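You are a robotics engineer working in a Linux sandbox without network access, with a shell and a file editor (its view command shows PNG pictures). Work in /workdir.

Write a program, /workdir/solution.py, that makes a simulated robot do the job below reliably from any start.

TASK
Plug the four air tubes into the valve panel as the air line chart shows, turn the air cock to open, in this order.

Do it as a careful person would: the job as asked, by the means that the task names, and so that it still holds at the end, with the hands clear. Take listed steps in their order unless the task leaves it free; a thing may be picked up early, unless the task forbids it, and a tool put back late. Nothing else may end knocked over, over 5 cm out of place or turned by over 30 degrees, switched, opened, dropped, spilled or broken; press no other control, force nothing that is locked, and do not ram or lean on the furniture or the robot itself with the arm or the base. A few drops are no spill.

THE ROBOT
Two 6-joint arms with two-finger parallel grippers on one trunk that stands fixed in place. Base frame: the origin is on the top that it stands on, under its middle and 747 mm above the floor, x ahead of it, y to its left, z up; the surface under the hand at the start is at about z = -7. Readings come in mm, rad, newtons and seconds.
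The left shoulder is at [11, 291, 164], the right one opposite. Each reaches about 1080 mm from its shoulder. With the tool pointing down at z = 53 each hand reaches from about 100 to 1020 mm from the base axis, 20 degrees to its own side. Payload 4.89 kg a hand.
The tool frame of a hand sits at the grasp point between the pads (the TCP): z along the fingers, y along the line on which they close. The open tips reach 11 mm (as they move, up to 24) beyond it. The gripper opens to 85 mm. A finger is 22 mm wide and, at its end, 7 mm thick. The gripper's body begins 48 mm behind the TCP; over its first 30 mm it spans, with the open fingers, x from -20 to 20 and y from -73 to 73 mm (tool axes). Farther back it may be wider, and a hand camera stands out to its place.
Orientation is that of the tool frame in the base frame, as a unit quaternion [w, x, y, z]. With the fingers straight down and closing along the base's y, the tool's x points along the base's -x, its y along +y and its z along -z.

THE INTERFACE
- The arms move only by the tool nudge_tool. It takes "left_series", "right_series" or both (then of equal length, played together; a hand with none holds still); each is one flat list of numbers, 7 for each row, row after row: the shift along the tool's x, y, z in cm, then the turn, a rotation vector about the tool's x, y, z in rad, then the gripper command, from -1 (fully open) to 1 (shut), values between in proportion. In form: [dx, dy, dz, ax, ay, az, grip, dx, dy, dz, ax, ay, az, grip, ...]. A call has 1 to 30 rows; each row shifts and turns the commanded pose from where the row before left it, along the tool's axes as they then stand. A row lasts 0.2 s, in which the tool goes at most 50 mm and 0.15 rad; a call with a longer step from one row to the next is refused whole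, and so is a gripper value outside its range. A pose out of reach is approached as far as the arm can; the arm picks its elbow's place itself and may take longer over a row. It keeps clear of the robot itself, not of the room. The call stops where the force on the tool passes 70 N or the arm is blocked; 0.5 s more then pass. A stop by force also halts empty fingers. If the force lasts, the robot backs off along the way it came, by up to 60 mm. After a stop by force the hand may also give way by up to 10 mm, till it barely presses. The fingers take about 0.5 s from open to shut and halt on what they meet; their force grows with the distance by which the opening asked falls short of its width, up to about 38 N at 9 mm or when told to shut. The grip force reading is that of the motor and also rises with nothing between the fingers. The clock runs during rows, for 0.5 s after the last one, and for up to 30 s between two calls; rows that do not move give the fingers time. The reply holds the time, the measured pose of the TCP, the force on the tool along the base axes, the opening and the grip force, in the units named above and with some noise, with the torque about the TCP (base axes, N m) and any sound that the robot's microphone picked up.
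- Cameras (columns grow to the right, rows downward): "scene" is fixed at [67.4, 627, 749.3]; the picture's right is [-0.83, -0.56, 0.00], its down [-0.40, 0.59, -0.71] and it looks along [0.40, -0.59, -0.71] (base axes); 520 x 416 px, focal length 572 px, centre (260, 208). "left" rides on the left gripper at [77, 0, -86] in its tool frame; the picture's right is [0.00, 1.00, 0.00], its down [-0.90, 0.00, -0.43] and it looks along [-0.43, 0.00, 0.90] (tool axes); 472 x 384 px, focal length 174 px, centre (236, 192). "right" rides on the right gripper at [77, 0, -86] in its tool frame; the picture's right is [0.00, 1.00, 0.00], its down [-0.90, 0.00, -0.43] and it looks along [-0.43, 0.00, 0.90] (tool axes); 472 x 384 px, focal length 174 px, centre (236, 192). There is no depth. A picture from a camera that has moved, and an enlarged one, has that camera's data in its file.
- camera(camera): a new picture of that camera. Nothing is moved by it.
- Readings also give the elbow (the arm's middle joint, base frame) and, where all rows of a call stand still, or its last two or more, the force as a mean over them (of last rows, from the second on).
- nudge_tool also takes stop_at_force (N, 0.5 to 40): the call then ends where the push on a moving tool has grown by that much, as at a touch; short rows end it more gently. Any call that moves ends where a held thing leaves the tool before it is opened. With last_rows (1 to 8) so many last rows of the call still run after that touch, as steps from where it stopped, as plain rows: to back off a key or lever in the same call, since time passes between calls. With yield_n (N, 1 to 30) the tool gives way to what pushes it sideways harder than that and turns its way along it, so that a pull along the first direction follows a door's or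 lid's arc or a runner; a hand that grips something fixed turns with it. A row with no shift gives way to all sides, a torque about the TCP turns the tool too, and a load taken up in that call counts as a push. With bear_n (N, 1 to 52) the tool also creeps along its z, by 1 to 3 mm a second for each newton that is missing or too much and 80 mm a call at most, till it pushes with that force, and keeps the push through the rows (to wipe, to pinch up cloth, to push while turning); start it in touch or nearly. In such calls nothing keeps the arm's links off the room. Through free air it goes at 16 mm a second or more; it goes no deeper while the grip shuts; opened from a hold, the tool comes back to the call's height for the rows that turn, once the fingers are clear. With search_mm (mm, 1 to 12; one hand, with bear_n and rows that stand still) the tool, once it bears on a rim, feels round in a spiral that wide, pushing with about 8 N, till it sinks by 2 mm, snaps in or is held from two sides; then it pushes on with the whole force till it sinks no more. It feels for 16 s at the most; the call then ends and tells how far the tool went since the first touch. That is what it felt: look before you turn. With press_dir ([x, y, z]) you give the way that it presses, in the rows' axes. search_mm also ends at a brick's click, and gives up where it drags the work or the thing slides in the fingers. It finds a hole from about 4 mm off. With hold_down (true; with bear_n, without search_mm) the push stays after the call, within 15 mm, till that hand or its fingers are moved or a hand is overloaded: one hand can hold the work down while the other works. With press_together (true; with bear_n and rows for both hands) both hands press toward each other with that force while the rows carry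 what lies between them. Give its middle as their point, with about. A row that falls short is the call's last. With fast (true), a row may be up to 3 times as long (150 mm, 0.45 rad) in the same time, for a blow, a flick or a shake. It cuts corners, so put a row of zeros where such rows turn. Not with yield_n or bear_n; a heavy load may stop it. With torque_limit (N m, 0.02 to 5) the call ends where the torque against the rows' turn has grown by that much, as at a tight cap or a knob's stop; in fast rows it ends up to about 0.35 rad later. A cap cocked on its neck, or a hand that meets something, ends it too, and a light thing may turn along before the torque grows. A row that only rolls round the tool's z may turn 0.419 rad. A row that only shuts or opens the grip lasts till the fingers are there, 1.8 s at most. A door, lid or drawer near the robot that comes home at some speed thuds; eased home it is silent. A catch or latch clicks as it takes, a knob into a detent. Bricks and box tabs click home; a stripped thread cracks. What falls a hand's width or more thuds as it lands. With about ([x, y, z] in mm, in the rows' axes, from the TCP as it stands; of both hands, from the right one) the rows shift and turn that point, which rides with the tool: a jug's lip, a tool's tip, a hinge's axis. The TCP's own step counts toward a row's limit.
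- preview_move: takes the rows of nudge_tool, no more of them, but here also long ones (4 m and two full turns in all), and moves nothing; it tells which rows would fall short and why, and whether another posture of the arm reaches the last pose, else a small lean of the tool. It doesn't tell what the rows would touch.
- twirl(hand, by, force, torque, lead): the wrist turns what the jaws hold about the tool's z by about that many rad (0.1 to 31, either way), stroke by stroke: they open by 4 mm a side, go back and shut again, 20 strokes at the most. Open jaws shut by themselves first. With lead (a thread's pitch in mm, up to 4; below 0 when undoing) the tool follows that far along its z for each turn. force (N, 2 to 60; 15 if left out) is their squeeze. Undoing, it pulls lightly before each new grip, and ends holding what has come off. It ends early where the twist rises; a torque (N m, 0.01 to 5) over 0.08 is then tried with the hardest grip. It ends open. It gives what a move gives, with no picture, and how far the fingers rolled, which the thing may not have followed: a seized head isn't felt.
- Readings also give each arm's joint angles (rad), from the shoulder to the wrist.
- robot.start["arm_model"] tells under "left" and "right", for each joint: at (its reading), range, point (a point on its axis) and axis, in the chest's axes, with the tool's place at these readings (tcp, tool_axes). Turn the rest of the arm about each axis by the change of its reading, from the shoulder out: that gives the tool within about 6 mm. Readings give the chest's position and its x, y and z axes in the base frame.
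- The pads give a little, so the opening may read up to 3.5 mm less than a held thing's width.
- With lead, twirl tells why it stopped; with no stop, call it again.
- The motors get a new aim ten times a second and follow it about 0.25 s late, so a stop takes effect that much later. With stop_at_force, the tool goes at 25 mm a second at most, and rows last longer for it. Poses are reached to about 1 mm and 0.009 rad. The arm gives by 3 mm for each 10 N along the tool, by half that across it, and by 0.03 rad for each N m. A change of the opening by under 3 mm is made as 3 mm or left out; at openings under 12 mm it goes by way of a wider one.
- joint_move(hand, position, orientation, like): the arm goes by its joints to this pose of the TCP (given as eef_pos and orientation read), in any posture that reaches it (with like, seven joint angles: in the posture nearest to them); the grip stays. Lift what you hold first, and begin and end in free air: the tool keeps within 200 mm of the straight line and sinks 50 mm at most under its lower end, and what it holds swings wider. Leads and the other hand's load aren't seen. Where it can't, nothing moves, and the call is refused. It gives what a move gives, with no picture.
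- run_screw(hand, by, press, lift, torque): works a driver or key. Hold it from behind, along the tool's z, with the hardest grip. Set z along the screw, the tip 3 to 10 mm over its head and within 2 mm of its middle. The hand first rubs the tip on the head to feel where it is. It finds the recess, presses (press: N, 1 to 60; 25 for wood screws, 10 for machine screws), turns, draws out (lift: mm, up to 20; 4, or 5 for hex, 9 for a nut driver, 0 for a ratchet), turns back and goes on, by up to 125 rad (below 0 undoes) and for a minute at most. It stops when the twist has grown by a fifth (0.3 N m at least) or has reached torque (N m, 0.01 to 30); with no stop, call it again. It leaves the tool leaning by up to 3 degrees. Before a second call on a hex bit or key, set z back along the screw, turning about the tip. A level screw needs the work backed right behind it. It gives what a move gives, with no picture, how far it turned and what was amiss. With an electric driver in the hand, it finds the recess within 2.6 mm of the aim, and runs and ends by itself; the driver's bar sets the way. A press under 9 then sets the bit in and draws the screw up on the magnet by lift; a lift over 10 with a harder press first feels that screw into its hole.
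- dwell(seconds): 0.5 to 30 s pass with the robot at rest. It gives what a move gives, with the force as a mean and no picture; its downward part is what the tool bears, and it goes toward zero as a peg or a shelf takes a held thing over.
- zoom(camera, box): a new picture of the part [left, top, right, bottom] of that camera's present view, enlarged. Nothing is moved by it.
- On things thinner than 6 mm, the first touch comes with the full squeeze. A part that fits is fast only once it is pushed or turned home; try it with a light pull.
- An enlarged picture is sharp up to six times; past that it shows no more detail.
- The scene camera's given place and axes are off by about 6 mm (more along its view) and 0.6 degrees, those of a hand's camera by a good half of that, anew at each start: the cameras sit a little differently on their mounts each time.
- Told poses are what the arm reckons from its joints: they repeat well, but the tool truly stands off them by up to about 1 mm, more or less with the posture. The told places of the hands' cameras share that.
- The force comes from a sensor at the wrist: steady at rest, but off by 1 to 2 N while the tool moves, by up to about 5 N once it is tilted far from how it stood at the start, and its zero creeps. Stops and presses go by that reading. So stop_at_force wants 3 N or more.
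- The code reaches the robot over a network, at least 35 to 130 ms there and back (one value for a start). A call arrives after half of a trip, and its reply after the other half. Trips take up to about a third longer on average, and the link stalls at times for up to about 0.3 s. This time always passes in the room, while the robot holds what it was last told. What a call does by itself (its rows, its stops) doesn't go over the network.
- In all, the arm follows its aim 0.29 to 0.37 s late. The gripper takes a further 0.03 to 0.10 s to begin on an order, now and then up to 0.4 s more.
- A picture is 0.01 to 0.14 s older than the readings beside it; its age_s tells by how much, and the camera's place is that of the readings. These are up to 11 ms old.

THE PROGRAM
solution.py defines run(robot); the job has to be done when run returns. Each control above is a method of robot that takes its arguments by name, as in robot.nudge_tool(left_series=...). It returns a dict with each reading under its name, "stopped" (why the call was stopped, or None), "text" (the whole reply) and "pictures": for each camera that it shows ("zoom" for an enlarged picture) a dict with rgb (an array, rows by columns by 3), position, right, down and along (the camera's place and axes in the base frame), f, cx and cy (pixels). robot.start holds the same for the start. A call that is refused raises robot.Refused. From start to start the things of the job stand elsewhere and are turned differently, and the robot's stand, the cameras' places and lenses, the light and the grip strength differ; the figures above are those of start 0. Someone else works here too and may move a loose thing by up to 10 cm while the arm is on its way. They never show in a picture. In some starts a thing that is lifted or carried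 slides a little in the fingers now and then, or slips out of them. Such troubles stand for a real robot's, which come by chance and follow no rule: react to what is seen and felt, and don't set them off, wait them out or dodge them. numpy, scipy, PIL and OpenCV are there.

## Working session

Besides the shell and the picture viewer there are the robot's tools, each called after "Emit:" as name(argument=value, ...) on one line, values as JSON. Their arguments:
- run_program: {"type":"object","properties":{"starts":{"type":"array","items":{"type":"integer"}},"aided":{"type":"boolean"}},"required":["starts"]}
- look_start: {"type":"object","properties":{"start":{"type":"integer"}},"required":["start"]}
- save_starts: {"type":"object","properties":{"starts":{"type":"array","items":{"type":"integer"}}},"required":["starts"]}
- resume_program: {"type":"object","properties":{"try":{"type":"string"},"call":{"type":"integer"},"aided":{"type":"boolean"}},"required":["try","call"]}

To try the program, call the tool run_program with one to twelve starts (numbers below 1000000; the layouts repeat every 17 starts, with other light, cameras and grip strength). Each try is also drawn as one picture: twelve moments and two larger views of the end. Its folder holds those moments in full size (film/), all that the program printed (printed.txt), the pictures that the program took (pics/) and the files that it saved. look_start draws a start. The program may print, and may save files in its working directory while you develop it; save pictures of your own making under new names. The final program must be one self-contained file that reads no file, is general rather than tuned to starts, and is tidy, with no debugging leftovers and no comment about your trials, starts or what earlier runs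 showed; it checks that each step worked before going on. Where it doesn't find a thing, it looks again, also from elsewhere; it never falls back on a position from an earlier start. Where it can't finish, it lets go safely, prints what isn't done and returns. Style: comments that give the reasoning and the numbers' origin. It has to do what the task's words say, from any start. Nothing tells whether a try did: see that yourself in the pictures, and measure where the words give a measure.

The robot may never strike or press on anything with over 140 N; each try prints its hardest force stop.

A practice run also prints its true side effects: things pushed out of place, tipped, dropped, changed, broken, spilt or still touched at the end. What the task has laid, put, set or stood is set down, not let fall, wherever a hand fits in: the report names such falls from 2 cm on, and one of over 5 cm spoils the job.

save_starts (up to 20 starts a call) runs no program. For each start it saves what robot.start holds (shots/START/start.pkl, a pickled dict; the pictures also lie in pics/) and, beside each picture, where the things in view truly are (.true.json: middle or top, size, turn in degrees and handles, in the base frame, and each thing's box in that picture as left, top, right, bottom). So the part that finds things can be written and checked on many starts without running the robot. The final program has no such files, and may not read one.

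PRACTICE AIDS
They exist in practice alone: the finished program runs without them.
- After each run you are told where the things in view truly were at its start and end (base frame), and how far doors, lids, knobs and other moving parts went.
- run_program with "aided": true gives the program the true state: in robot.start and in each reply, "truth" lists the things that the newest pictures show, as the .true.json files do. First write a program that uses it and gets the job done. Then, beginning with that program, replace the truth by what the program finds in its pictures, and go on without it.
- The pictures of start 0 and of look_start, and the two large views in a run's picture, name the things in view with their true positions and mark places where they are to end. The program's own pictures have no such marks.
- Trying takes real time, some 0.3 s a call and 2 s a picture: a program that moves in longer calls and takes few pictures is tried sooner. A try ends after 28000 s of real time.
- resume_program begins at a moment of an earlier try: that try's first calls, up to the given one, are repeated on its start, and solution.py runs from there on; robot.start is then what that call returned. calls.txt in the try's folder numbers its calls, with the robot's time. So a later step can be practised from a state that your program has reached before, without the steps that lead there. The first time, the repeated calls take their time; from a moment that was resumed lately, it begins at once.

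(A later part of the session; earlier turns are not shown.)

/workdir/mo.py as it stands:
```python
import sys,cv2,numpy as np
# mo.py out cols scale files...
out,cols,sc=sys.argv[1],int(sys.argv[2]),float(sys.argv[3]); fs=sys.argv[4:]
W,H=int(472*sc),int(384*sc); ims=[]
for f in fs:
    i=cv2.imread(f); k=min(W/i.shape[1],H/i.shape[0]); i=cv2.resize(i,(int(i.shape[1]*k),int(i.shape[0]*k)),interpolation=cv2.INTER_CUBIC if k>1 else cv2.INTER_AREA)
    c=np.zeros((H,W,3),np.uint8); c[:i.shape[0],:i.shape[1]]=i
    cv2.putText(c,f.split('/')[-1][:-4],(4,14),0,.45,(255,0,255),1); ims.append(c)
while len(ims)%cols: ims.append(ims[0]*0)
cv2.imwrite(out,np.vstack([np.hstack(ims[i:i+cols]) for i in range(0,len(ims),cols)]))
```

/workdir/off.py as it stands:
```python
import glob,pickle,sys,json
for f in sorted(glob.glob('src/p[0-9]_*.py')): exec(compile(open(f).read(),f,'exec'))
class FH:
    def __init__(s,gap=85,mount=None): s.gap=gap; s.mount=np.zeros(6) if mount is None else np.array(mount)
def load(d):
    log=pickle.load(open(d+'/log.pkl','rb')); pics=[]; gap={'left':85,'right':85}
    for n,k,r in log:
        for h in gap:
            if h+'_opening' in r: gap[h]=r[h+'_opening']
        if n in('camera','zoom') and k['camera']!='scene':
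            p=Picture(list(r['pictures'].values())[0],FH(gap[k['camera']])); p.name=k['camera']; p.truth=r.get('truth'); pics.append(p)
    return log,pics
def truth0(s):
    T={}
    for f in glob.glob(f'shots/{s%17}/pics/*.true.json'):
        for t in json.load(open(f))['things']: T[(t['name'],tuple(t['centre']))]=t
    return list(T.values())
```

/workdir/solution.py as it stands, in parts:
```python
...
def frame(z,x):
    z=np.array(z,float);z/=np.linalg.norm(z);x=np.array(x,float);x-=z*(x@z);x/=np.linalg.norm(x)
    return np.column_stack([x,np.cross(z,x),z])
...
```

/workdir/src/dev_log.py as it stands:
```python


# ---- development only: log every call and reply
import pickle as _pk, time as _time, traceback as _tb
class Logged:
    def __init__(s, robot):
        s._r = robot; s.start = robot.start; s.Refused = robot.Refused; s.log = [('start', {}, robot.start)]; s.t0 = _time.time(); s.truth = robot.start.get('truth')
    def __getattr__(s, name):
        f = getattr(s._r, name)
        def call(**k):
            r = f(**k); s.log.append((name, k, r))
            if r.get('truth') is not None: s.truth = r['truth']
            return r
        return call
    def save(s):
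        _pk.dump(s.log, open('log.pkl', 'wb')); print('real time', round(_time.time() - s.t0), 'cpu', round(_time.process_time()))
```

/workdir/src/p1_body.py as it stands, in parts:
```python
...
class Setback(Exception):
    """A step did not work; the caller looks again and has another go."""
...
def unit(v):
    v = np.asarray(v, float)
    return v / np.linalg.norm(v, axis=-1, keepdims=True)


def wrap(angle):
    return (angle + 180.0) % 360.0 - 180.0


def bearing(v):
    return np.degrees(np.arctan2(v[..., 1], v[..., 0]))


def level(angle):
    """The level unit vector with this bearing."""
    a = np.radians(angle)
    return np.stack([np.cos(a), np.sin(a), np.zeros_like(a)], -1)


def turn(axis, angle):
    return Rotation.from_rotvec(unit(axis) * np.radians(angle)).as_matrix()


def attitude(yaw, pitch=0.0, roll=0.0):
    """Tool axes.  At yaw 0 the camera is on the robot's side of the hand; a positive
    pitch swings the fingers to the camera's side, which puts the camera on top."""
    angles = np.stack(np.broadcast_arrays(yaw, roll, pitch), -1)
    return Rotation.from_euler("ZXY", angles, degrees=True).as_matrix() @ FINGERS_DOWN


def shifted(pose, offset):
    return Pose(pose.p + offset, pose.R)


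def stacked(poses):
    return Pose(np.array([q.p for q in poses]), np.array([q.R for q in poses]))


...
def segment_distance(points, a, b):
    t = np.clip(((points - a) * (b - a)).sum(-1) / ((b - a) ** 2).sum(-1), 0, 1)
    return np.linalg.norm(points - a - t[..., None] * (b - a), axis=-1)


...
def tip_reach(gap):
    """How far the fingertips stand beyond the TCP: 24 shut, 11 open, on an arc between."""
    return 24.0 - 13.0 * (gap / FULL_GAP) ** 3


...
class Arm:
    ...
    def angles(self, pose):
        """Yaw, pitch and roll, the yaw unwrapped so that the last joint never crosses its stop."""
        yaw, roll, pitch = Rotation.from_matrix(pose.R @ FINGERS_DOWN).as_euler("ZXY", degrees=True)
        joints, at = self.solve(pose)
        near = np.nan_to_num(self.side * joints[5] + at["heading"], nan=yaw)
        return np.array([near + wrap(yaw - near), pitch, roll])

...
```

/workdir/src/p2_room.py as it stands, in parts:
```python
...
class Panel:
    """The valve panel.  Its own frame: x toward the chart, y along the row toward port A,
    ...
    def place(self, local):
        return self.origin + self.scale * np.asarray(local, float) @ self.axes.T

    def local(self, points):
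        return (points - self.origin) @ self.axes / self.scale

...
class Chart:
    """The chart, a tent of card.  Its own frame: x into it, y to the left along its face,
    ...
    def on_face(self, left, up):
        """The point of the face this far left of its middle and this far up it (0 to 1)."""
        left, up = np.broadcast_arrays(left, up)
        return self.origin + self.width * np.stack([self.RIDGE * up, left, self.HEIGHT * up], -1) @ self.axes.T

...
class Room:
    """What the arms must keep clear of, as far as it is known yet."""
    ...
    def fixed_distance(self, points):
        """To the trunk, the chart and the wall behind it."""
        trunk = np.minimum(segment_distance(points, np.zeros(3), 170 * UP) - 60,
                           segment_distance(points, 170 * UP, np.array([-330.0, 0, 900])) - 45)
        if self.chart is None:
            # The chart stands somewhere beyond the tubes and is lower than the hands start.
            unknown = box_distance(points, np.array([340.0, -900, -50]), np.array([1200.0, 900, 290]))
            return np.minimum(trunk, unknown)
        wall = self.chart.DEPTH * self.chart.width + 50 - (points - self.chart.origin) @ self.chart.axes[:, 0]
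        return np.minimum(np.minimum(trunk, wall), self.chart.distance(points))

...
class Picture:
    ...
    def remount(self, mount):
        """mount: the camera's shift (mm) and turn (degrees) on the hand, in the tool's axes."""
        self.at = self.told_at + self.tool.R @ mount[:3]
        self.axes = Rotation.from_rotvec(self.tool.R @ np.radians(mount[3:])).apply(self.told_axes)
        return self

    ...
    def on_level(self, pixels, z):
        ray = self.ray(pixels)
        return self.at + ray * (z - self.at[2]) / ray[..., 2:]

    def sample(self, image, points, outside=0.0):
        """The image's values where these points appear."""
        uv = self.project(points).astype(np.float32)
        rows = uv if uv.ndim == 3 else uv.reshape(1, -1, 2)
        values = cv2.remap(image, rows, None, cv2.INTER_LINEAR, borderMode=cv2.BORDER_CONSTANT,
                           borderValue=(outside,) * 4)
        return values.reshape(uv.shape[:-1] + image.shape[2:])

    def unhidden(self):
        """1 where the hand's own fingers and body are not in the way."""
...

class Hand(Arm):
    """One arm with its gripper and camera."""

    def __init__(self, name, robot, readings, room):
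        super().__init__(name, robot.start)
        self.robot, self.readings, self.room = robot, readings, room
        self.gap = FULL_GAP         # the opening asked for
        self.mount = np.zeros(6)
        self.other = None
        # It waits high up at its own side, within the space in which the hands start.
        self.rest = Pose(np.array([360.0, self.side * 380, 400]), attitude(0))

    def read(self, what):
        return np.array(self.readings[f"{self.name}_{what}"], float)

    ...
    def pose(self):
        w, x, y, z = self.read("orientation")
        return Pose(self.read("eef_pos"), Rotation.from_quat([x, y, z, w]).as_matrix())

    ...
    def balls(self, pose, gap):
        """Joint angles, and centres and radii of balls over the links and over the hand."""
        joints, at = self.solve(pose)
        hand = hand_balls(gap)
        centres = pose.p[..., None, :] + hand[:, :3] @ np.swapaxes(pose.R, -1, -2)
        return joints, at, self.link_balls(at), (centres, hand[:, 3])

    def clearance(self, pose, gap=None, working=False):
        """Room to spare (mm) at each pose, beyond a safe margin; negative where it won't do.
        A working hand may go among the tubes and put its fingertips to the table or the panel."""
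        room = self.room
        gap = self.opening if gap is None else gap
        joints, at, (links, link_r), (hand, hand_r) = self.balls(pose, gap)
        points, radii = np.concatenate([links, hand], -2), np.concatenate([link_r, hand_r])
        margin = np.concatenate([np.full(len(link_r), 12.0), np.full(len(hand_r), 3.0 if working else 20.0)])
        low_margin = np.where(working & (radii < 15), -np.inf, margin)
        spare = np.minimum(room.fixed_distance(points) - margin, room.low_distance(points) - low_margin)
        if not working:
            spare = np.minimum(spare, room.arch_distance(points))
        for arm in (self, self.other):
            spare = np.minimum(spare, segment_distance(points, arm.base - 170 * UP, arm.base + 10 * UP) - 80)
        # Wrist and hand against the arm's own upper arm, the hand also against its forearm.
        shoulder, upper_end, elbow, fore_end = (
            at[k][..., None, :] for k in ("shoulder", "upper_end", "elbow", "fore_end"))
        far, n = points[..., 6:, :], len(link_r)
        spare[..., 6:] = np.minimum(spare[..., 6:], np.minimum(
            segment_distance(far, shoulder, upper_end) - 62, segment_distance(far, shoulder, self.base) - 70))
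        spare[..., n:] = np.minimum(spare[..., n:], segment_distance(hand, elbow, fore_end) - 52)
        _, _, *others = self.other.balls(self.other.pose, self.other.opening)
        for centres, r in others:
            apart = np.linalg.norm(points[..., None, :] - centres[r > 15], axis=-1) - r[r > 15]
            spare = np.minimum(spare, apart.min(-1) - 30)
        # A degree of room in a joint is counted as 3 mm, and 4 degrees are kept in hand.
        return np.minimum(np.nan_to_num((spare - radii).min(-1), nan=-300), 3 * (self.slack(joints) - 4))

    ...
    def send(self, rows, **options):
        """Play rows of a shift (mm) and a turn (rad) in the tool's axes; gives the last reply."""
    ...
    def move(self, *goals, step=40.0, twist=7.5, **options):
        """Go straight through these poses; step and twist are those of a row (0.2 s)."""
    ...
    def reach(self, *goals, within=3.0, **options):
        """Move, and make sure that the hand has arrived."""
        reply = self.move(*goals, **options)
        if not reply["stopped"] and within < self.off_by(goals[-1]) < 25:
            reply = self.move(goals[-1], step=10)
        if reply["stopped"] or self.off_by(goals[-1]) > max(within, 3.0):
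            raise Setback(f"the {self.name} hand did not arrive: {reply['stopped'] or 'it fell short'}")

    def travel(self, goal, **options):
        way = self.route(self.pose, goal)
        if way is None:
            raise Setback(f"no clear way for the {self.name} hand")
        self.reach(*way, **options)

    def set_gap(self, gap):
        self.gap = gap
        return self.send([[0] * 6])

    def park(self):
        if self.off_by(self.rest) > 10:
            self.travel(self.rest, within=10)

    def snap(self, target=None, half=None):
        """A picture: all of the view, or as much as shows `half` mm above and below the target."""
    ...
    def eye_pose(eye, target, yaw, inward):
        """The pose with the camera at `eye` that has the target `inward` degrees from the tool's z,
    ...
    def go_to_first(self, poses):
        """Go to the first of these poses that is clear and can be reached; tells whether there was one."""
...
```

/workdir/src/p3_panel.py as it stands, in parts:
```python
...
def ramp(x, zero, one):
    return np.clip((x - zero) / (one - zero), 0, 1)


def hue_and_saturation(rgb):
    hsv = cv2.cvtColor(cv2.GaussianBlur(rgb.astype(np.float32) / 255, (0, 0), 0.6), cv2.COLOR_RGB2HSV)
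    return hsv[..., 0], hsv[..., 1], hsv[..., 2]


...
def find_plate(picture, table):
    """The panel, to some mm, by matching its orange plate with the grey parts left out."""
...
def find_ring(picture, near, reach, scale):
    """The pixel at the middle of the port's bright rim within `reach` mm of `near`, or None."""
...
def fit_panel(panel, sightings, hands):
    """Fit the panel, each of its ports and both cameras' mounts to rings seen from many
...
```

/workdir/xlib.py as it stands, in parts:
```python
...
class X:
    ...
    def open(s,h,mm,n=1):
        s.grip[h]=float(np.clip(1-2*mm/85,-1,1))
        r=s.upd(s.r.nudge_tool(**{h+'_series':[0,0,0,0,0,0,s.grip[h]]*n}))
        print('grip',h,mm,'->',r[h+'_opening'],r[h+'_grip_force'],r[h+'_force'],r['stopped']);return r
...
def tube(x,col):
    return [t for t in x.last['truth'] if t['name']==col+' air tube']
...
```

```bash
cd /workdir && cat > src/p4_chart.py <<'E'


# --------------------------------------------------------------------------- reading the chart

# Hue and its tolerance, and the saturation at which a pixel counts half.  The table's own
# colour stays under 0.4; the green is the palest of the four and the farthest from any table's.
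COLOURS = {"blue": (217, 22, 0.46), "yellow": (43, 17, 0.53), "red": (2, 18, 0.53), "green": (137, 28, 0.34)}


def colour_maps(picture):
    """For each of the tubes' colours, how clearly each pixel has it (0 to 1)."""
    hue, saturation, value = hue_and_saturation(picture.rgb)
    lit = ramp(value, 0.07, 0.13)
    return {colour: (lit * ramp(np.abs(wrap(hue - middle)), within + 4, within - 4)
                     * ramp(saturation, pale - 0.07, pale + 0.07)).astype(np.float32)
            for colour, (middle, within, pale) in COLOURS.items()}


def peaks(image, least, size):
    """Indices of the local maxima that reach `least`, the highest first."""
    found = np.argwhere((image >= least) & (image == ndimage.maximum_filter(image, size)))
    return found[np.argsort(-image[tuple(found.T)])]


def read_chart(picture, room):
    """The chart and its wiring, {colour: (port, port)}, or None.

    It draws the ports as a row of eight dots in the panel's own order, each in the colour of
    its tube.  Any two dots are tried as the row's ends, which fixes the card's place and size."""
    names = list(Panel.PORTS)
    along, up = np.array([0.403, 0.247, 0.111, 0.037, -0.037, -0.111, -0.247, -0.403]), 0.449
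    size = 4.0 * picture.f / 420   # a quarter of a dot, in pixels
    free = picture.unhidden()
    dots = [cv2.GaussianBlur(m * free, (0, 0), size) - cv2.GaussianBlur(m * free, (0, 0), 3 * size)
            for m in colour_maps(picture).values()]
    pixels = peaks(np.max(dots, 0), 0.25, int(4 * size) | 1)[:60, ::-1]
    dots = np.stack([ndimage.maximum_filter(d, 3) for d in dots], -1)
    feet, height = picture.on_level(pixels, room.table), picture.at[2] - room.table
    best = (0.25, None)
    for i, j in itertools.permutations(range(len(pixels)), 2):
        span = np.linalg.norm(feet[i] - feet[j])
        width = span / (2 * along[0] + up * Chart.HEIGHT * span / height)
        yaw = bearing(feet[i] - feet[j]) - 90
        if not 330 < width < 520 or abs(wrap(yaw - room.panel.yaw)) > 50:
            continue
        middle = picture.on_level(pixels[[i, j]], room.table + up * Chart.HEIGHT * width).mean(0)
        chart = Chart(middle - up * width * (Chart.RIDGE * level(yaw) + Chart.HEIGHT * UP), yaw, width)
        seen = picture.sample(dots, chart.on_face(along, up))
        wiring = {colour: tuple(n for n, s in zip(names, seen) if s.argmax() == k)
                  for k, colour in enumerate(COLOURS)}
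        # Each tube joins a valve (a digit) to a cylinder (a letter).
        if seen.max(1).min() > best[0] and all(sorted(map(str.isdigit, w)) == [False, True] for w in wiring.values()):
            best = (seen.max(1).min(), (chart, wiring))
    return best[1]
E
cat > t_chart.py <<'E'
from off import *
import time
for s in (1,3,6,9,11,13):
    log,pics=load(f'runs/008_start{s}'); ch=[t for t in truth0(s) if 'chart' in t['name']][0]
    ch=[t for r in log for t in r[2].get('truth',[]) if t['name']=='air line chart'][0]
    yaw=np.array(ch['yaw']+90); W=ch['size'][0]; C=Chart(np.array([*ch['centre'][:2],ch['foot_top_z'][0]])-level(yaw)*ch['size'][1]/2,yaw,W)
    R=Room(); R.panel=find_plate(pics[0],R.table); R.table=ch['foot_top_z'][0]
    for p in (pics[1],pics[3]):
        t=time.time(); r=read_chart(p,R)
        print(s,None if r is None else (((r[0].origin-C.origin)@C.axes).round(1),round(r[0].yaw-yaw,1),round(r[0].width-W,1),''.join(k[0]+''.join(v) for k,v in r[1].items())),round(time.time()-t,2))
    print('   plugs',sorted(R.panel.local(np.array(t['centre']))[:2].round().astype(int).tolist() for t in truth0(s) if 'plug' in t['name']), 'chart',R.panel.local(C.origin).round(),round(C.yaw-R.panel.yaw))
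E
python t_chart.py
```

```text
1 (array([ 0.9, -7.7, -0. ]), np.float64(-0.4), np.float64(4.5), 'b1CyA2r3DgB4') 0.05
1 (array([-1.3, -6.1,  0. ]), np.float64(-0.6), np.float64(-1.7), 'b1CyA2r3DgB4') 0.05
   plugs [[74, 175], [106, 105], [108, -222], [148, -263], [192, 138], [199, -286], [274, 248], [283, -149]] chart [313. -11. -49.] -2
3 (array([ 4.4, -2.1,  0. ]), np.float64(-0.5), np.float64(3.1), 'b1CyA2r3DgB4') 0.05
3 (array([ 3.1, -1.7, -0. ]), np.float64(-0.5), np.float64(3.6), 'b1CyA2r3DgB4') 0.06
   plugs [[91, 221], [123, -179], [142, 176], [144, -228], [196, 110], [252, 31], [259, -288], [447, -273]] chart [314.  22. -51.] 0
6 (array([ 5.2, -8.4,  0. ]), np.float64(0.8), np.float64(8.8), 'b1CyA2r3DgB4') 0.06
6 (array([ 3.4, -6.3, -0. ]), np.float64(0.5), np.float64(1.9), 'b1CyA2r3DgB4') 0.04
   plugs [[83, 182], [94, -219], [127, 79], [158, -232], [209, 168], [218, -313], [221, 242], [231, -162]] chart [319. -36. -56.] 1
9 (array([ 1.9, -5.9,  0. ]), np.float64(0.6), np.float64(2.1), 'b1CyA2r3DgB4') 0.06
9 (array([ 0.6, -3.9,  0. ]), np.float64(0.8), np.float64(-3.1), 'b1CyA2r3DgB4') 0.06
   plugs [[87, -206], [139, -320], [147, 50], [173, 286], [180, 187], [202, -114], [242, -213], [271, 184]] chart [296.  14. -56.] 4
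11 (array([ 2.1, -3.5,  0. ]), np.float64(-0.1), np.float64(-2.0), 'b1CyA2r3DgB4') 0.06
11 (array([ 1.4, -1.1,  0. ]), np.float64(-0.2), np.float64(-4.7), 'b1CyA2r3DgB4') 0.06
   plugs [[106, 269], [137, -135], [152, 204], [180, -134], [195, -304], [196, 268], [219, 92], [222, -193]] chart [303.  32. -47.] 0
13 (array([-0.1,  2.6,  0. ]), np.float64(0.0), np.float64(1.3), 'b1CyA2r3DgB4') 0.05
13 (array([-0.3,  4.5, -0. ]), np.float64(-0.2), np.float64(3.8), 'b1CyA2r3DgB4') 0.05
   plugs [[67, 282], [108, -218], [128, 182], [177, -105], [214, -315], [238, 86], [263, 169], [305, -227]] chart [342.  32. -53.] -1
```

```bash
cd /workdir && python - <<'E'
import re
s=open('src/p2_room.py').read()
s=s.replace("""        _, _, *others = self.other.balls(self.other.pose, self.other.opening)
""","""        _, _, *others = self.other.balls(self.other.rest, FULL_GAP)
""")
s=s.replace('''        \"\"\"To the trunk, the chart and the wall behind it.\"\"\"
        trunk = np.minimum(segment_distance(points, np.zeros(3), 170 * UP) - 60,
                           segment_distance(points, 170 * UP, np.array([-330.0, 0, 900])) - 45)
''','''        \"\"\"To the trunk (post, head and mast), the chart and the wall behind it.\"\"\"
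        trunk = np.min([segment_distance(points, np.zeros(3), 170 * UP) - 60,
                        np.linalg.norm(points - [35, 0, 130], axis=-1) - 45,
                        segment_distance(points, 170 * UP, np.array([-330.0, 0, 900])) - 45], 0)
''')
s=s.replace("""        self.mount = np.zeros(6)
        self.other = None
""","""        self.mount = np.zeros(6)
        self.other = None
        self.leash = None           # while it holds a tube's second end: the port with the first
""")
s=s.replace("""        # A degree of room in a joint""","""        if self.leash is not None:
            spare = np.minimum(spare, LEASH - np.linalg.norm(pose.p - self.leash, axis=-1)[..., None])
        # A degree of room in a joint""")
s=s.replace('''class Hand(Arm):
''','''LEASH = 340.0   # a tube is about 360 long between its plugs; a held end stays this near the other


class Hand(Arm):
''')
open('src/p2_room.py','w').write(s)
E
cat > src/p5_plug.py <<'E'


# --------------------------------------------------------------------------- plugs

class Plug(namedtuple("Plug", "colour centre nose")):
    """A plug: the middle of its coloured body, and the way its metal nipple points."""

    RADIUS, HALF, NIPPLE = 6.65, 11.2, 12.0

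    @property
    def tip(self):
        return self.centre + (self.HALF + self.NIPPLE) * self.nose

    @property
    def tilt(self):
        return np.degrees(np.arcsin(-self.nose[2]))

    def grips(self, table):
        """Tool poses that hold it, the best first.  A pad's corner reaches just past the plug's
        underside, and a little behind its middle, so that the fingers end short of the port."""
        spins = (0, 30, -30, 60, -60, 90, -90, 135, -135, 180) if self.tilt > 55 else (0,)
        poses = []
        for spin, slant in itertools.product(spins, (45, 37, 53, 30)):
            R = turn(self.nose, spin) @ attitude(bearing(self.nose) + 180, slant - self.tilt)
            corner = self.centre - 2.5 * self.nose + 6.5 * np.cross(R[:, 1], self.nose) * -1
            corner[2] = max(corner[2], table + 0.7)
            poses.append(Pose(corner - R @ [-PAD_HALF_WIDTH, 0, tip_reach(2 * self.RADIUS)], R))
        return poses

    def in_tool(self, pose):
        return Plug(self.colour, (self.centre - pose.p) @ pose.R, self.nose @ pose.R)

    def in_room(self, pose):
        return Plug(self.colour, pose.p + pose.R @ self.centre, pose.R @ self.nose)

    def upright_at(self, mouth, yaw):
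        """For a plug given in the tool's frame: the pose that sets it nose down on this point."""
        R = attitude(yaw, -45)
        R = Rotation.align_vectors([-UP], [R @ self.nose])[0].as_matrix() @ R
        return Pose(mouth - R @ self.tip, R)
E
python - <<'E'
import os; os.chdir('/workdir')
exec(open('off.py').read())
p=Plug('b',np.array([0,0,6.65]),np.array([0,1.,0])); g=p.grips(0)[0]; print(g.p,p.in_tool(g).tip, p.in_tool(g).nose)
p=Plug('b',np.array([0,0,50.]),np.array([0,1.,0])); g=p.grips(0)[0]; print(g.p,p.in_tool(g).tip)
E
```

```text
[-1.43776087e-15 -1.16571733e+01  2.54135224e+01] [ 1.13799296e+01 -6.30208640e-15  3.79155575e+01] [ 7.07106781e-01 -2.22044605e-16  7.07106781e-01]
[-1.43776087e-15 -1.16571733e+01  6.82135224e+01] [ 1.17688384e+01 -6.30208640e-15  3.75266488e+01]
```

```bash
cd /workdir && sed -i 's/6.5 \* np.cross(R\[:, 1\], self.nose) \* -1/6.5 * np.cross(self.nose, R[:, 1])/' src/p5_plug.py && git init -q 2>/dev/null; mv src/p6_job.py src/p8_job.py; cat > src/p8_job.py <<'E'


# --------------------------------------------------------------------------- the job

PICK_GAP = 24.0     # 5 mm to spare on each side of a plug, yet narrow between other tubes
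FREE_GAP = 21.0     # enough to let go of a plug, and clear of the next port's
STILL = [[0] * 6] * 3


class Job:
    def __init__(self, robot):
        self.robot, self.room, self.readings = robot, Room(), dict(robot.start)
        self.hands = [Hand(name, robot, self.readings, self.room) for name in ("left", "right")]
        self.hands[0].other, self.hands[1].other = self.hands[::-1]
        self.hand = self.hands[0]   # whose turn it is
        self.wiring = None

    def take_turn(self, hand):
        """Make way for this hand."""
        hand.other.park()
        self.hand = hand
        return hand

    # ---- getting to know the place

    def rise(self):
        """Straight up from wherever the hands start, over all that stands on the table, then to rest."""
        for hand in self.hands:
            pose = hand.pose
            hand.reach(Pose(np.array([*pose.p[:2], hand.rest.p[2]]), pose.R), hand.rest, within=10)

    def find_panel(self):
        for hand, eye in ((self.hands[0], (260, 30, 470)), (self.hands[1], (260, -60, 520)),
                          (self.hands[0], (330, 200, 560))):
            self.take_turn(hand)
            eye = np.array(eye, float)
            if hand.go_to_first(hand.eye_pose(eye, eye * [1, 1, 0], yaw, 0) for yaw in (0, 20, -20)):
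                self.room.panel = find_plate(hand.snap(), self.room.table)
                if self.room.panel:
                    return
        raise Setback("the valve panel was not found")

    def find_chart(self):
        """The chart stands beyond the tubes and faces the panel.  Gives the picture that showed it."""
        panel = self.room.panel
        target = panel.place((330, 0, 40))
        for hand, aside in itertools.product((self.hand, self.hand.other), (0, -110, 110)):
            self.take_turn(hand)
            eye = panel.place((60, aside, 400))
            if hand.go_to_first(hand.eye_pose(eye, target, panel.yaw + yaw, 5) for yaw in (0, 20, -20)):
                picture = hand.snap(target, 300)
                found = read_chart(picture, self.room)
                if found:
                    self.room.chart, self.wiring = found
                    return picture
        raise Setback("the air line chart was not found")

    def sight_ports(self, hand, names, yaw, lean, sightings, reach):
        """Look at these ports between the open fingers, the sight leaning toward the camera's side."""
        panel = self.room.panel
        target = np.mean([panel.ports[name] for name in names], 0)
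        poses = []
        for distance, swing, part in itertools.product((190, 220), (0, 20, -20, 40, -40), (1, 0.5)):
            bearing_ = panel.yaw + yaw + swing
            sight = np.cos(np.radians(part * lean)) * UP - np.sin(np.radians(part * lean)) * level(bearing_)
            poses.append(hand.eye_pose(target + distance * sight, target, bearing_, 22))
        if not hand.go_to_first(poses):
            return
        picture = hand.snap(target, 80)
        for name in names:
            pixel = find_ring(picture, panel.ports[name], reach, panel.scale)
            if pixel is not None:
                sightings.append((picture, name, pixel))

    def measure_ports(self):
        """Place the ports to a fraction of a mm.  A camera sits some mm off its told place, so
        each hand looks from several sides, which tells its mount apart from the ports' places."""
        sightings = []
        for hand, cylinder in zip(self.hands, ("AB", "CD")):
            self.take_turn(hand)
            views = [("1234", 50, 0), ("1234", -20, -18), ("1234", -95, 15), (cylinder, -130, 10), ("1234", -170, 35)]
            for i, (names, yaw, lean) in enumerate(views):
                self.sight_ports(hand, names, hand.side * yaw, lean, sightings, 14 if i < 2 else 12)
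                if sightings:
                    self.room.panel, miss = fit_panel(self.room.panel, sightings, self.hands)
        note("ports", len(sightings), miss.max().round(2), miss.mean().round(2), self.room.panel.scale)
        self.room.table = self.room.panel.origin[2] - Panel.MOUTH_HEIGHT * self.room.panel.scale

    # ---- finding plugs

    def survey(self):
        hand, panel = self.hand, self.room.panel
        if hand.gap < FULL_GAP:
            hand.gap = FULL_GAP
        pictures = []
        eyes = [(110, 110, 400), (220, -110, 380)]
        for eye in sorted(map(panel.place, eyes), key=lambda e: np.linalg.norm(e - hand.pose.p)):
            target = panel.place((170, panel.local(eye)[1], -50))
            if hand.go_to_first(hand.eye_pose(eye + [0, 0, rise], target, panel.yaw + yaw, 4)
                                for rise in (0, 60) for yaw in (0, 20, -20)):
                pictures += [hand.snap(panel.place((170, aside, -50)), 230) for aside in (210, -210)]
        return pictures

    def look_closely(self, hand, plug):
        raise NotImplementedError

    # ---- plugging in

    def free_ports(self, colour):
        return [port for port in self.wiring[colour] if port not in self.room.seated]

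    def port_for(self, plug):
        """The end that points left goes into the left one of its two ports."""
        ports = self.free_ports(plug.colour)
        return ports[0] if plug.nose @ self.room.panel.axes[:, 1] > 0 else ports[-1]

    def best_grip(self, hand, plug):
        """The first grip with room to spare, else the least tight; and the room it leaves."""
        grips = plug.grips(self.room.table)
        spare = np.min([hand.clearance(shifted(stacked(grips), z * UP), PICK_GAP, True) for z in (0, 30, 60)], 0)
        best = np.argmax(np.minimum(spare, 6) - 0.01 * np.arange(len(grips)))
        return grips[best], spare[best]

    def best_seat(self, hand, held, port):
        """The pose that sets a held plug on the port's mouth, the hand leaning toward the chart, away
        from the other ports and their tubes; and the room it leaves."""
        panel = self.room.panel
        outward = 1 if port == self.wiring[held.colour][0] else -1     # away from the tube's other port
        seats = [held.upright_at(panel.ports[port], panel.yaw + 180 + outward * swing)
                 for swing in (15, 25, 5, -5, 35, -15, -25, 45, -35)]
        poses = stacked(seats)
        away = unit(poses.R[..., 2] * [-1, -1, 0])
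        spare = np.min([hand.clearance(shifted(poses, offset), FREE_GAP, True)
                        for offset in (-13 * UP, 25 * UP, 30 * UP + 80 * away)], 0)
        best = np.argmax(np.minimum(spare, 6) - 0.01 * np.arange(len(seats)))
        return seats[best], spare[best]

    def choose(self, plugs):
        """The plug to take next, and the hand for it."""
        options = []
        for plug, hand in itertools.product(plugs, self.hands):
            if not self.free_ports(plug.colour):
                continue
            grip, spare = self.best_grip(hand, plug)
            spare = min(spare, self.best_seat(hand, plug.in_tool(grip), self.port_for(plug))[1])
            half_done = len(self.free_ports(plug.colour)) == 1
            own_side = hand.side * (plug.nose @ self.room.panel.axes[:, 1]) > 0
            if spare > 0:
                options.append((100 * half_done + min(spare, 6) + 3 * own_side + 2 * (hand is self.hand)
                                - 0.05 * self.room.panel.local(plug.centre)[0], plug, hand))
        if not options:
            raise Setback("no plug lies where a hand can take it")
        return max(options, key=lambda option: option[0])[1:]

    def pick(self, hand, plug):
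        """Grip the plug and lift it a little; gives it in the tool's frame."""
        plug, grip = self.look_closely(hand, plug)
        hand.reach(shifted(grip, 16 * UP), step=20)
        lowest = (grip.p + grip.R @ [-PAD_HALF_WIDTH, 0, tip_reach(2 * Plug.RADIUS)])[2] - self.room.table
        # A plug that lies flat is taken as low as can be: down to the table, then just off it.
        touch = hand.move(shifted(grip, -4 * (lowest < 2) * UP), step=2, stop_at_force=5)["stopped"]
        high = hand.pose.p[2] - grip.p[2]
        note("descent", bool(touch), round(lowest, 1), round(high, 1))
        if touch and high > 3:
            raise Setback(f"the fingers met something beside the {plug.colour} plug")
        hand.move(shifted(hand.pose, 1.2 * UP) if touch else grip)
        held = plug.in_tool(hand.pose)
        held.centre[1] = held.nose[1] = 0   # the jaws centre it
        hand.set_gap(0)
        self.check_hold(hand)
        hand.reach(shifted(hand.pose, 50 * UP), step=15)
        self.check_hold(hand)
        return held

    @staticmethod
    def check_hold(hand):
        if not 11.5 < hand.opening < 15.5:
            raise Setback(f"the {hand.name} hand holds no plug (opening {hand.opening} mm)")

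    def plug_in(self, hand, held, port):
        seat, _ = self.best_seat(hand, held, port)
        away = unit(seat.R[:, 2] * [-1, -1, 0])
        hand.travel(shifted(seat, 30 * UP + 80 * away), step=25)
        self.check_hold(hand)
        hand.reach(shifted(seat, 20 * UP), shifted(seat, 5 * UP), step=15, within=0.6)
        self.check_hold(hand)
        hand.snap(held.in_room(hand.pose).tip, 28)
        # Push fits take up to 45 N.
        reply = hand.send(STILL, bear_n=50, search_mm=6, press_dir=held.nose.tolist())
        depth = seat.p[2] - hand.pose.p[2]
        note("push", port, reply.get("heard"), reply.get("the left tool went since the first touch"),
             reply.get("the right tool went since the first touch"), round(depth, 1), (hand.pose.p - seat.p)[:2].round(1), reply["stopped"])
        if "snap" not in str(reply.get("heard")):
            raise Setback(f"the {held.colour} plug did not click into port {port}")
        self.room.seated[port] = held.colour
        hand.leash = None
        hand.set_gap(FREE_GAP)
        pose = hand.pose
        hand.reach(shifted(pose, -30 * pose.R[:, 2]), shifted(pose, 40 * UP + 90 * away), step=20)

    def connect_next(self):
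        plug, hand = self.choose(self.find_plugs())
        self.take_turn(hand)
        port = self.port_for(plug)
        note("next", plug.colour, self.room.panel.local(plug.centre).round(), round(plug.tilt), hand.name, port)
        held = self.pick(hand, plug)
        anchors = set(self.wiring[plug.colour]) & set(self.room.seated)
        hand.leash = self.room.panel.ports[anchors.pop()] if anchors else None
        self.plug_in(hand, held, port)
E
cat > src/dev_aid.py <<'E'


def note(*a): print(len(ROBOT.log)-1,*a)
class Aided(Job):
    def truths(self):
        T=self.robot.truth; out=[]
        for t in T:
            if t['name'].endswith('air plug'):
                col=t['name'].split()[0]; c=np.array(t['centre'])
                tube=[u for u in T if u['name']==col+' air tube']
                if not tube: continue
                back=min((np.array(k) for k in tube[0]['corners']),key=lambda k:np.linalg.norm(k-c))
                n=level(t['yaw']+90.)
                if n@(c-back)<0: n=-n
                if abs(t['tilt']-90)>8: n=unit((c-back)*[1,1,0]+1e-6)
                a=np.radians(t['tilt']); n=n*np.sin(a)-UP*np.cos(a)
                if n@unit(c-back)<.9: n=unit(c-back)
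                if min(np.linalg.norm(c-7*UP-p) for p in self.room.panel.ports.values())>6: out.append(Plug(col,c-3.3*n,n))
        return out
    def find_plugs(self):
        self.survey(); self.hand.snap(); return self.truths()
    def look_closely(self,hand,plug):
        grip,_=self.best_grip(hand,plug); yaw=hand.angles(grip)[0]
        hand.gap=FULL_GAP
        aside=level(yaw+90); aside*=np.sign(aside@(self.room.panel.origin-plug.centre+200*self.room.panel.axes[:,0]))
        if hand.go_to_first(hand.eye_pose(plug.centre+d*(UP*.87+.5*s*aside),plug.centre,yaw,15) for d in (220,280) for s in (1,-1)):
            hand.snap(plug.centre,50)
        for i in range(3):
            hand.gap=PICK_GAP
            hand.travel(shifted(grip,60*UP))
            hand.snap(plug.centre,45)
            c=[p for p in self.truths() if p.colour==plug.colour]
            if not c: raise Setback('gone')
            new=min(c,key=lambda p:np.linalg.norm(p.centre-plug.centre)); d=np.linalg.norm(new.centre-plug.centre); plug=new
            grip,sp=self.best_grip(hand,plug)
            if d<5: return plug,grip
            note('moved',d)
        raise Setback('restless')
def run(robot):
    global ROBOT
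    robot=ROBOT=Logged(robot)
    try:
        job=Aided(robot); job.rise(); job.find_panel(); pic=job.find_chart(); job.measure_ports()
        job.room.chart=read_chart(pic.remount(pic.hand.mount),job.room)[0]
        while len(job.room.seated)<8: job.connect_next()
        job.survey(); job.hand.park()
    except Setback as e: note('SETBACK',e); job.hand.snap()
    finally: robot.save()
E
cat > build.sh <<'E'
#!/bin/sh
cat src/p[0-9]_*.py "$@" > solution.py && python -m py_compile solution.py
E
chmod +x build.sh; ./build.sh src/dev_log.py src/dev_aid.py
```

```text
(no output)
```

Emit:
run_program(starts=[0,9], aided=true)

```text
start 0: the program ran to its end; ended at 62 s after 41 calls; force stops 0; side effects: yellow tube is still touched; picture: runs/010_start0/film.png
truly, at the start (base frame, mm): blue air tube middle [402.0, 107.0, -2.0]; blue air plug middle [392.0, 307.0, -1.0], turned 7.0 degrees; blue air plug middle [370.0, -90.0, 0.0], turned -177.0 degrees; yellow air tube middle [404.0, -102.0, -3.0]; yellow air plug middle [399.0, 96.0, -1.0], turned -147.0 degrees; yellow air plug middle [457.0, -292.0, -1.0], turned 18.0 degrees; red air tube middle [457.0, 65.0, -3.0]; red air plug middle [491.0, 262.0, -1.0], turned 162.0 degrees; red air plug middle [458.0, -134.0, -1.0], turned -6.0 degrees; green air tube middle [492.0, -2.0, -3.0]; green air plug middle [490.0, 199.0, -1.0], turned 175.0 degrees; green air plug middle [498.0, -202.0, -1.0], turned -8.0 degrees; air cock middle [263.0, -228.0, 37.0], turned to 0.0 degrees (shut 0.0, open 90.0); air line chart middle [630.0, 104.0, 118.0], turned -95.0 degrees
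truly, at the end (base frame, mm): blue air tube middle [402.0, 107.0, -2.0]; blue air plug middle [393.0, 307.0, -1.0], turned 7.0 degrees; blue air plug middle [370.0, -90.0, 0.0], turned -176.0 degrees; yellow air tube middle [404.0, -102.0, -3.0]; yellow air plug middle [399.0, 96.0, -1.0], turned -13.0 degrees; yellow air plug middle [457.0, -292.0, -1.0], turned -168.0 degrees; red air tube middle [457.0, 65.0, -3.0]; red air plug middle [491.0, 262.0, -1.0], turned 162.0 degrees; red air plug middle [458.0, -134.0, -1.0], turned -6.0 degrees; green air tube middle [492.0, -2.0, -3.0]; green air plug middle [490.0, 199.0, -1.0], turned 175.0 degrees; green air plug middle [498.0, -202.0, -1.0], turned -8.0 degrees; air cock middle [263.0, -228.0, 37.0], turned to 0.0 degrees (shut 0.0, open 90.0); air line chart middle [630.0, 104.0, 118.0], turned -95.0 degrees
truly, parts that move: air cock turns from 0 (shut) to 90 (open) degrees: 0 at the start, 0 to 0 on the way, 0 at the end
27 ports 36 0.5 0.28 0.9787180963487644
34 next blue [ 131. -141.  -46.] 4 right C
40 descent True 0.7 3.3
40 SETBACK the fingers met something beside the blue plug
real time 51 cpu 4

start 9: the program ran to its end; ended at 135 s after 82 calls; force stops 0; side effects: none; picture: runs/010_start9/film.png
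truly, at the start (base frame, mm): blue air tube middle [393.0, -70.0, -4.0]; blue air plug middle [327.0, 102.0, -2.0], turned -121.0 degrees; blue air plug middle [387.0, -264.0, -2.0], turned -24.0 degrees; yellow air tube middle [336.0, 40.0, -5.0]; yellow air plug middle [334.0, 242.0, -3.0], turned -173.0 degrees; yellow air plug middle [315.0, -161.0, -3.0], turned -6.0 degrees; red air tube middle [377.0, 149.0, -5.0]; red air plug middle [310.0, 338.0, -3.0], turned -154.0 degrees; red air plug middle [411.0, -50.0, -3.0], turned 5.0 degrees; green air tube middle [424.0, 55.0, -5.0]; green air plug middle [424.0, 256.0, -3.0], turned -9.0 degrees; green air plug middle [468.0, -140.0, -3.0], turned -160.0 degrees; air cock middle [264.0, -253.0, 37.0], turned to 0.0 degrees (shut 0.0, open 90.0); air line chart middle [575.0, 117.0, 125.0], turned -76.0 degrees
truly, at the end (base frame, mm): blue air tube middle [231.0, 147.0, 0.0]; blue air plug middle [127.0, 307.0, -2.0], turned -112.0 degrees; blue air plug middle [303.0, -36.0, -2.0], turned 8.0 degrees; yellow air tube middle [163.0, 136.0, 150.0]; yellow air plug middle [167.0, 222.0, 52.0], turned -164.0 degrees; yellow air plug middle [188.0, 45.0, 52.0], turned 3.0 degrees; red air tube middle [380.0, 150.0, -5.0]; red air plug middle [331.0, 346.0, -2.0], turned -162.0 degrees; red air plug middle [412.0, -50.0, -2.0], turned 7.0 degrees; green air tube middle [424.0, 55.0, -5.0]; green air plug middle [424.0, 256.0, -3.0], turned -9.0 degrees; green air plug middle [468.0, -140.0, -3.0], turned -160.0 degrees; air cock middle [264.0, -253.0, 37.0], turned to 0.0 degrees (shut 0.0, open 90.0)
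truly, parts that move: air cock turns from 0 (shut) to 90 (open) degrees: 0 at the start, 0 to 0 on the way, 0 at the end
27 ports 36 0.32 0.13 1.0270351052589732
34 next yellow [  84. -200.  -47.] 0 right 2
40 descent True 0.7 -1.8
47 push 2 snap None [1.7, -0.1, -12.7] 17.3 [ 1.6 -0.1] stopped in row 3 (right hand): it sank and bears again, or is held from two sides; the commanded pose is now the measured one
57 next yellow [180. 207. -46.] 0 left A
63 descent True 0.7 -1.9
71 push A snap [1.4, 0.4, -13.5] None 16.7 [1.7 0.8] stopped in row 3 (left hand): it sank and bears again, or is held from two sides; the commanded pose is now the measured one
81 next blue [ -8. 277. -45.] 8 right 1
81 SETBACK no clear way for the right hand
real time 160 cpu 6
```

View /workdir/runs/010_start9/film.png

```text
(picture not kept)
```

```bash
cd /workdir && python mo.py v/a.png 4 1 $(ls runs/010_start0/pics/*.png | tail -4) $(ls runs/010_start9/pics/*.png | sed -n '20,24p;27,31p;34,35p'); ls runs/010_start9/pics/*.png | wc -l
```

```text
37
```

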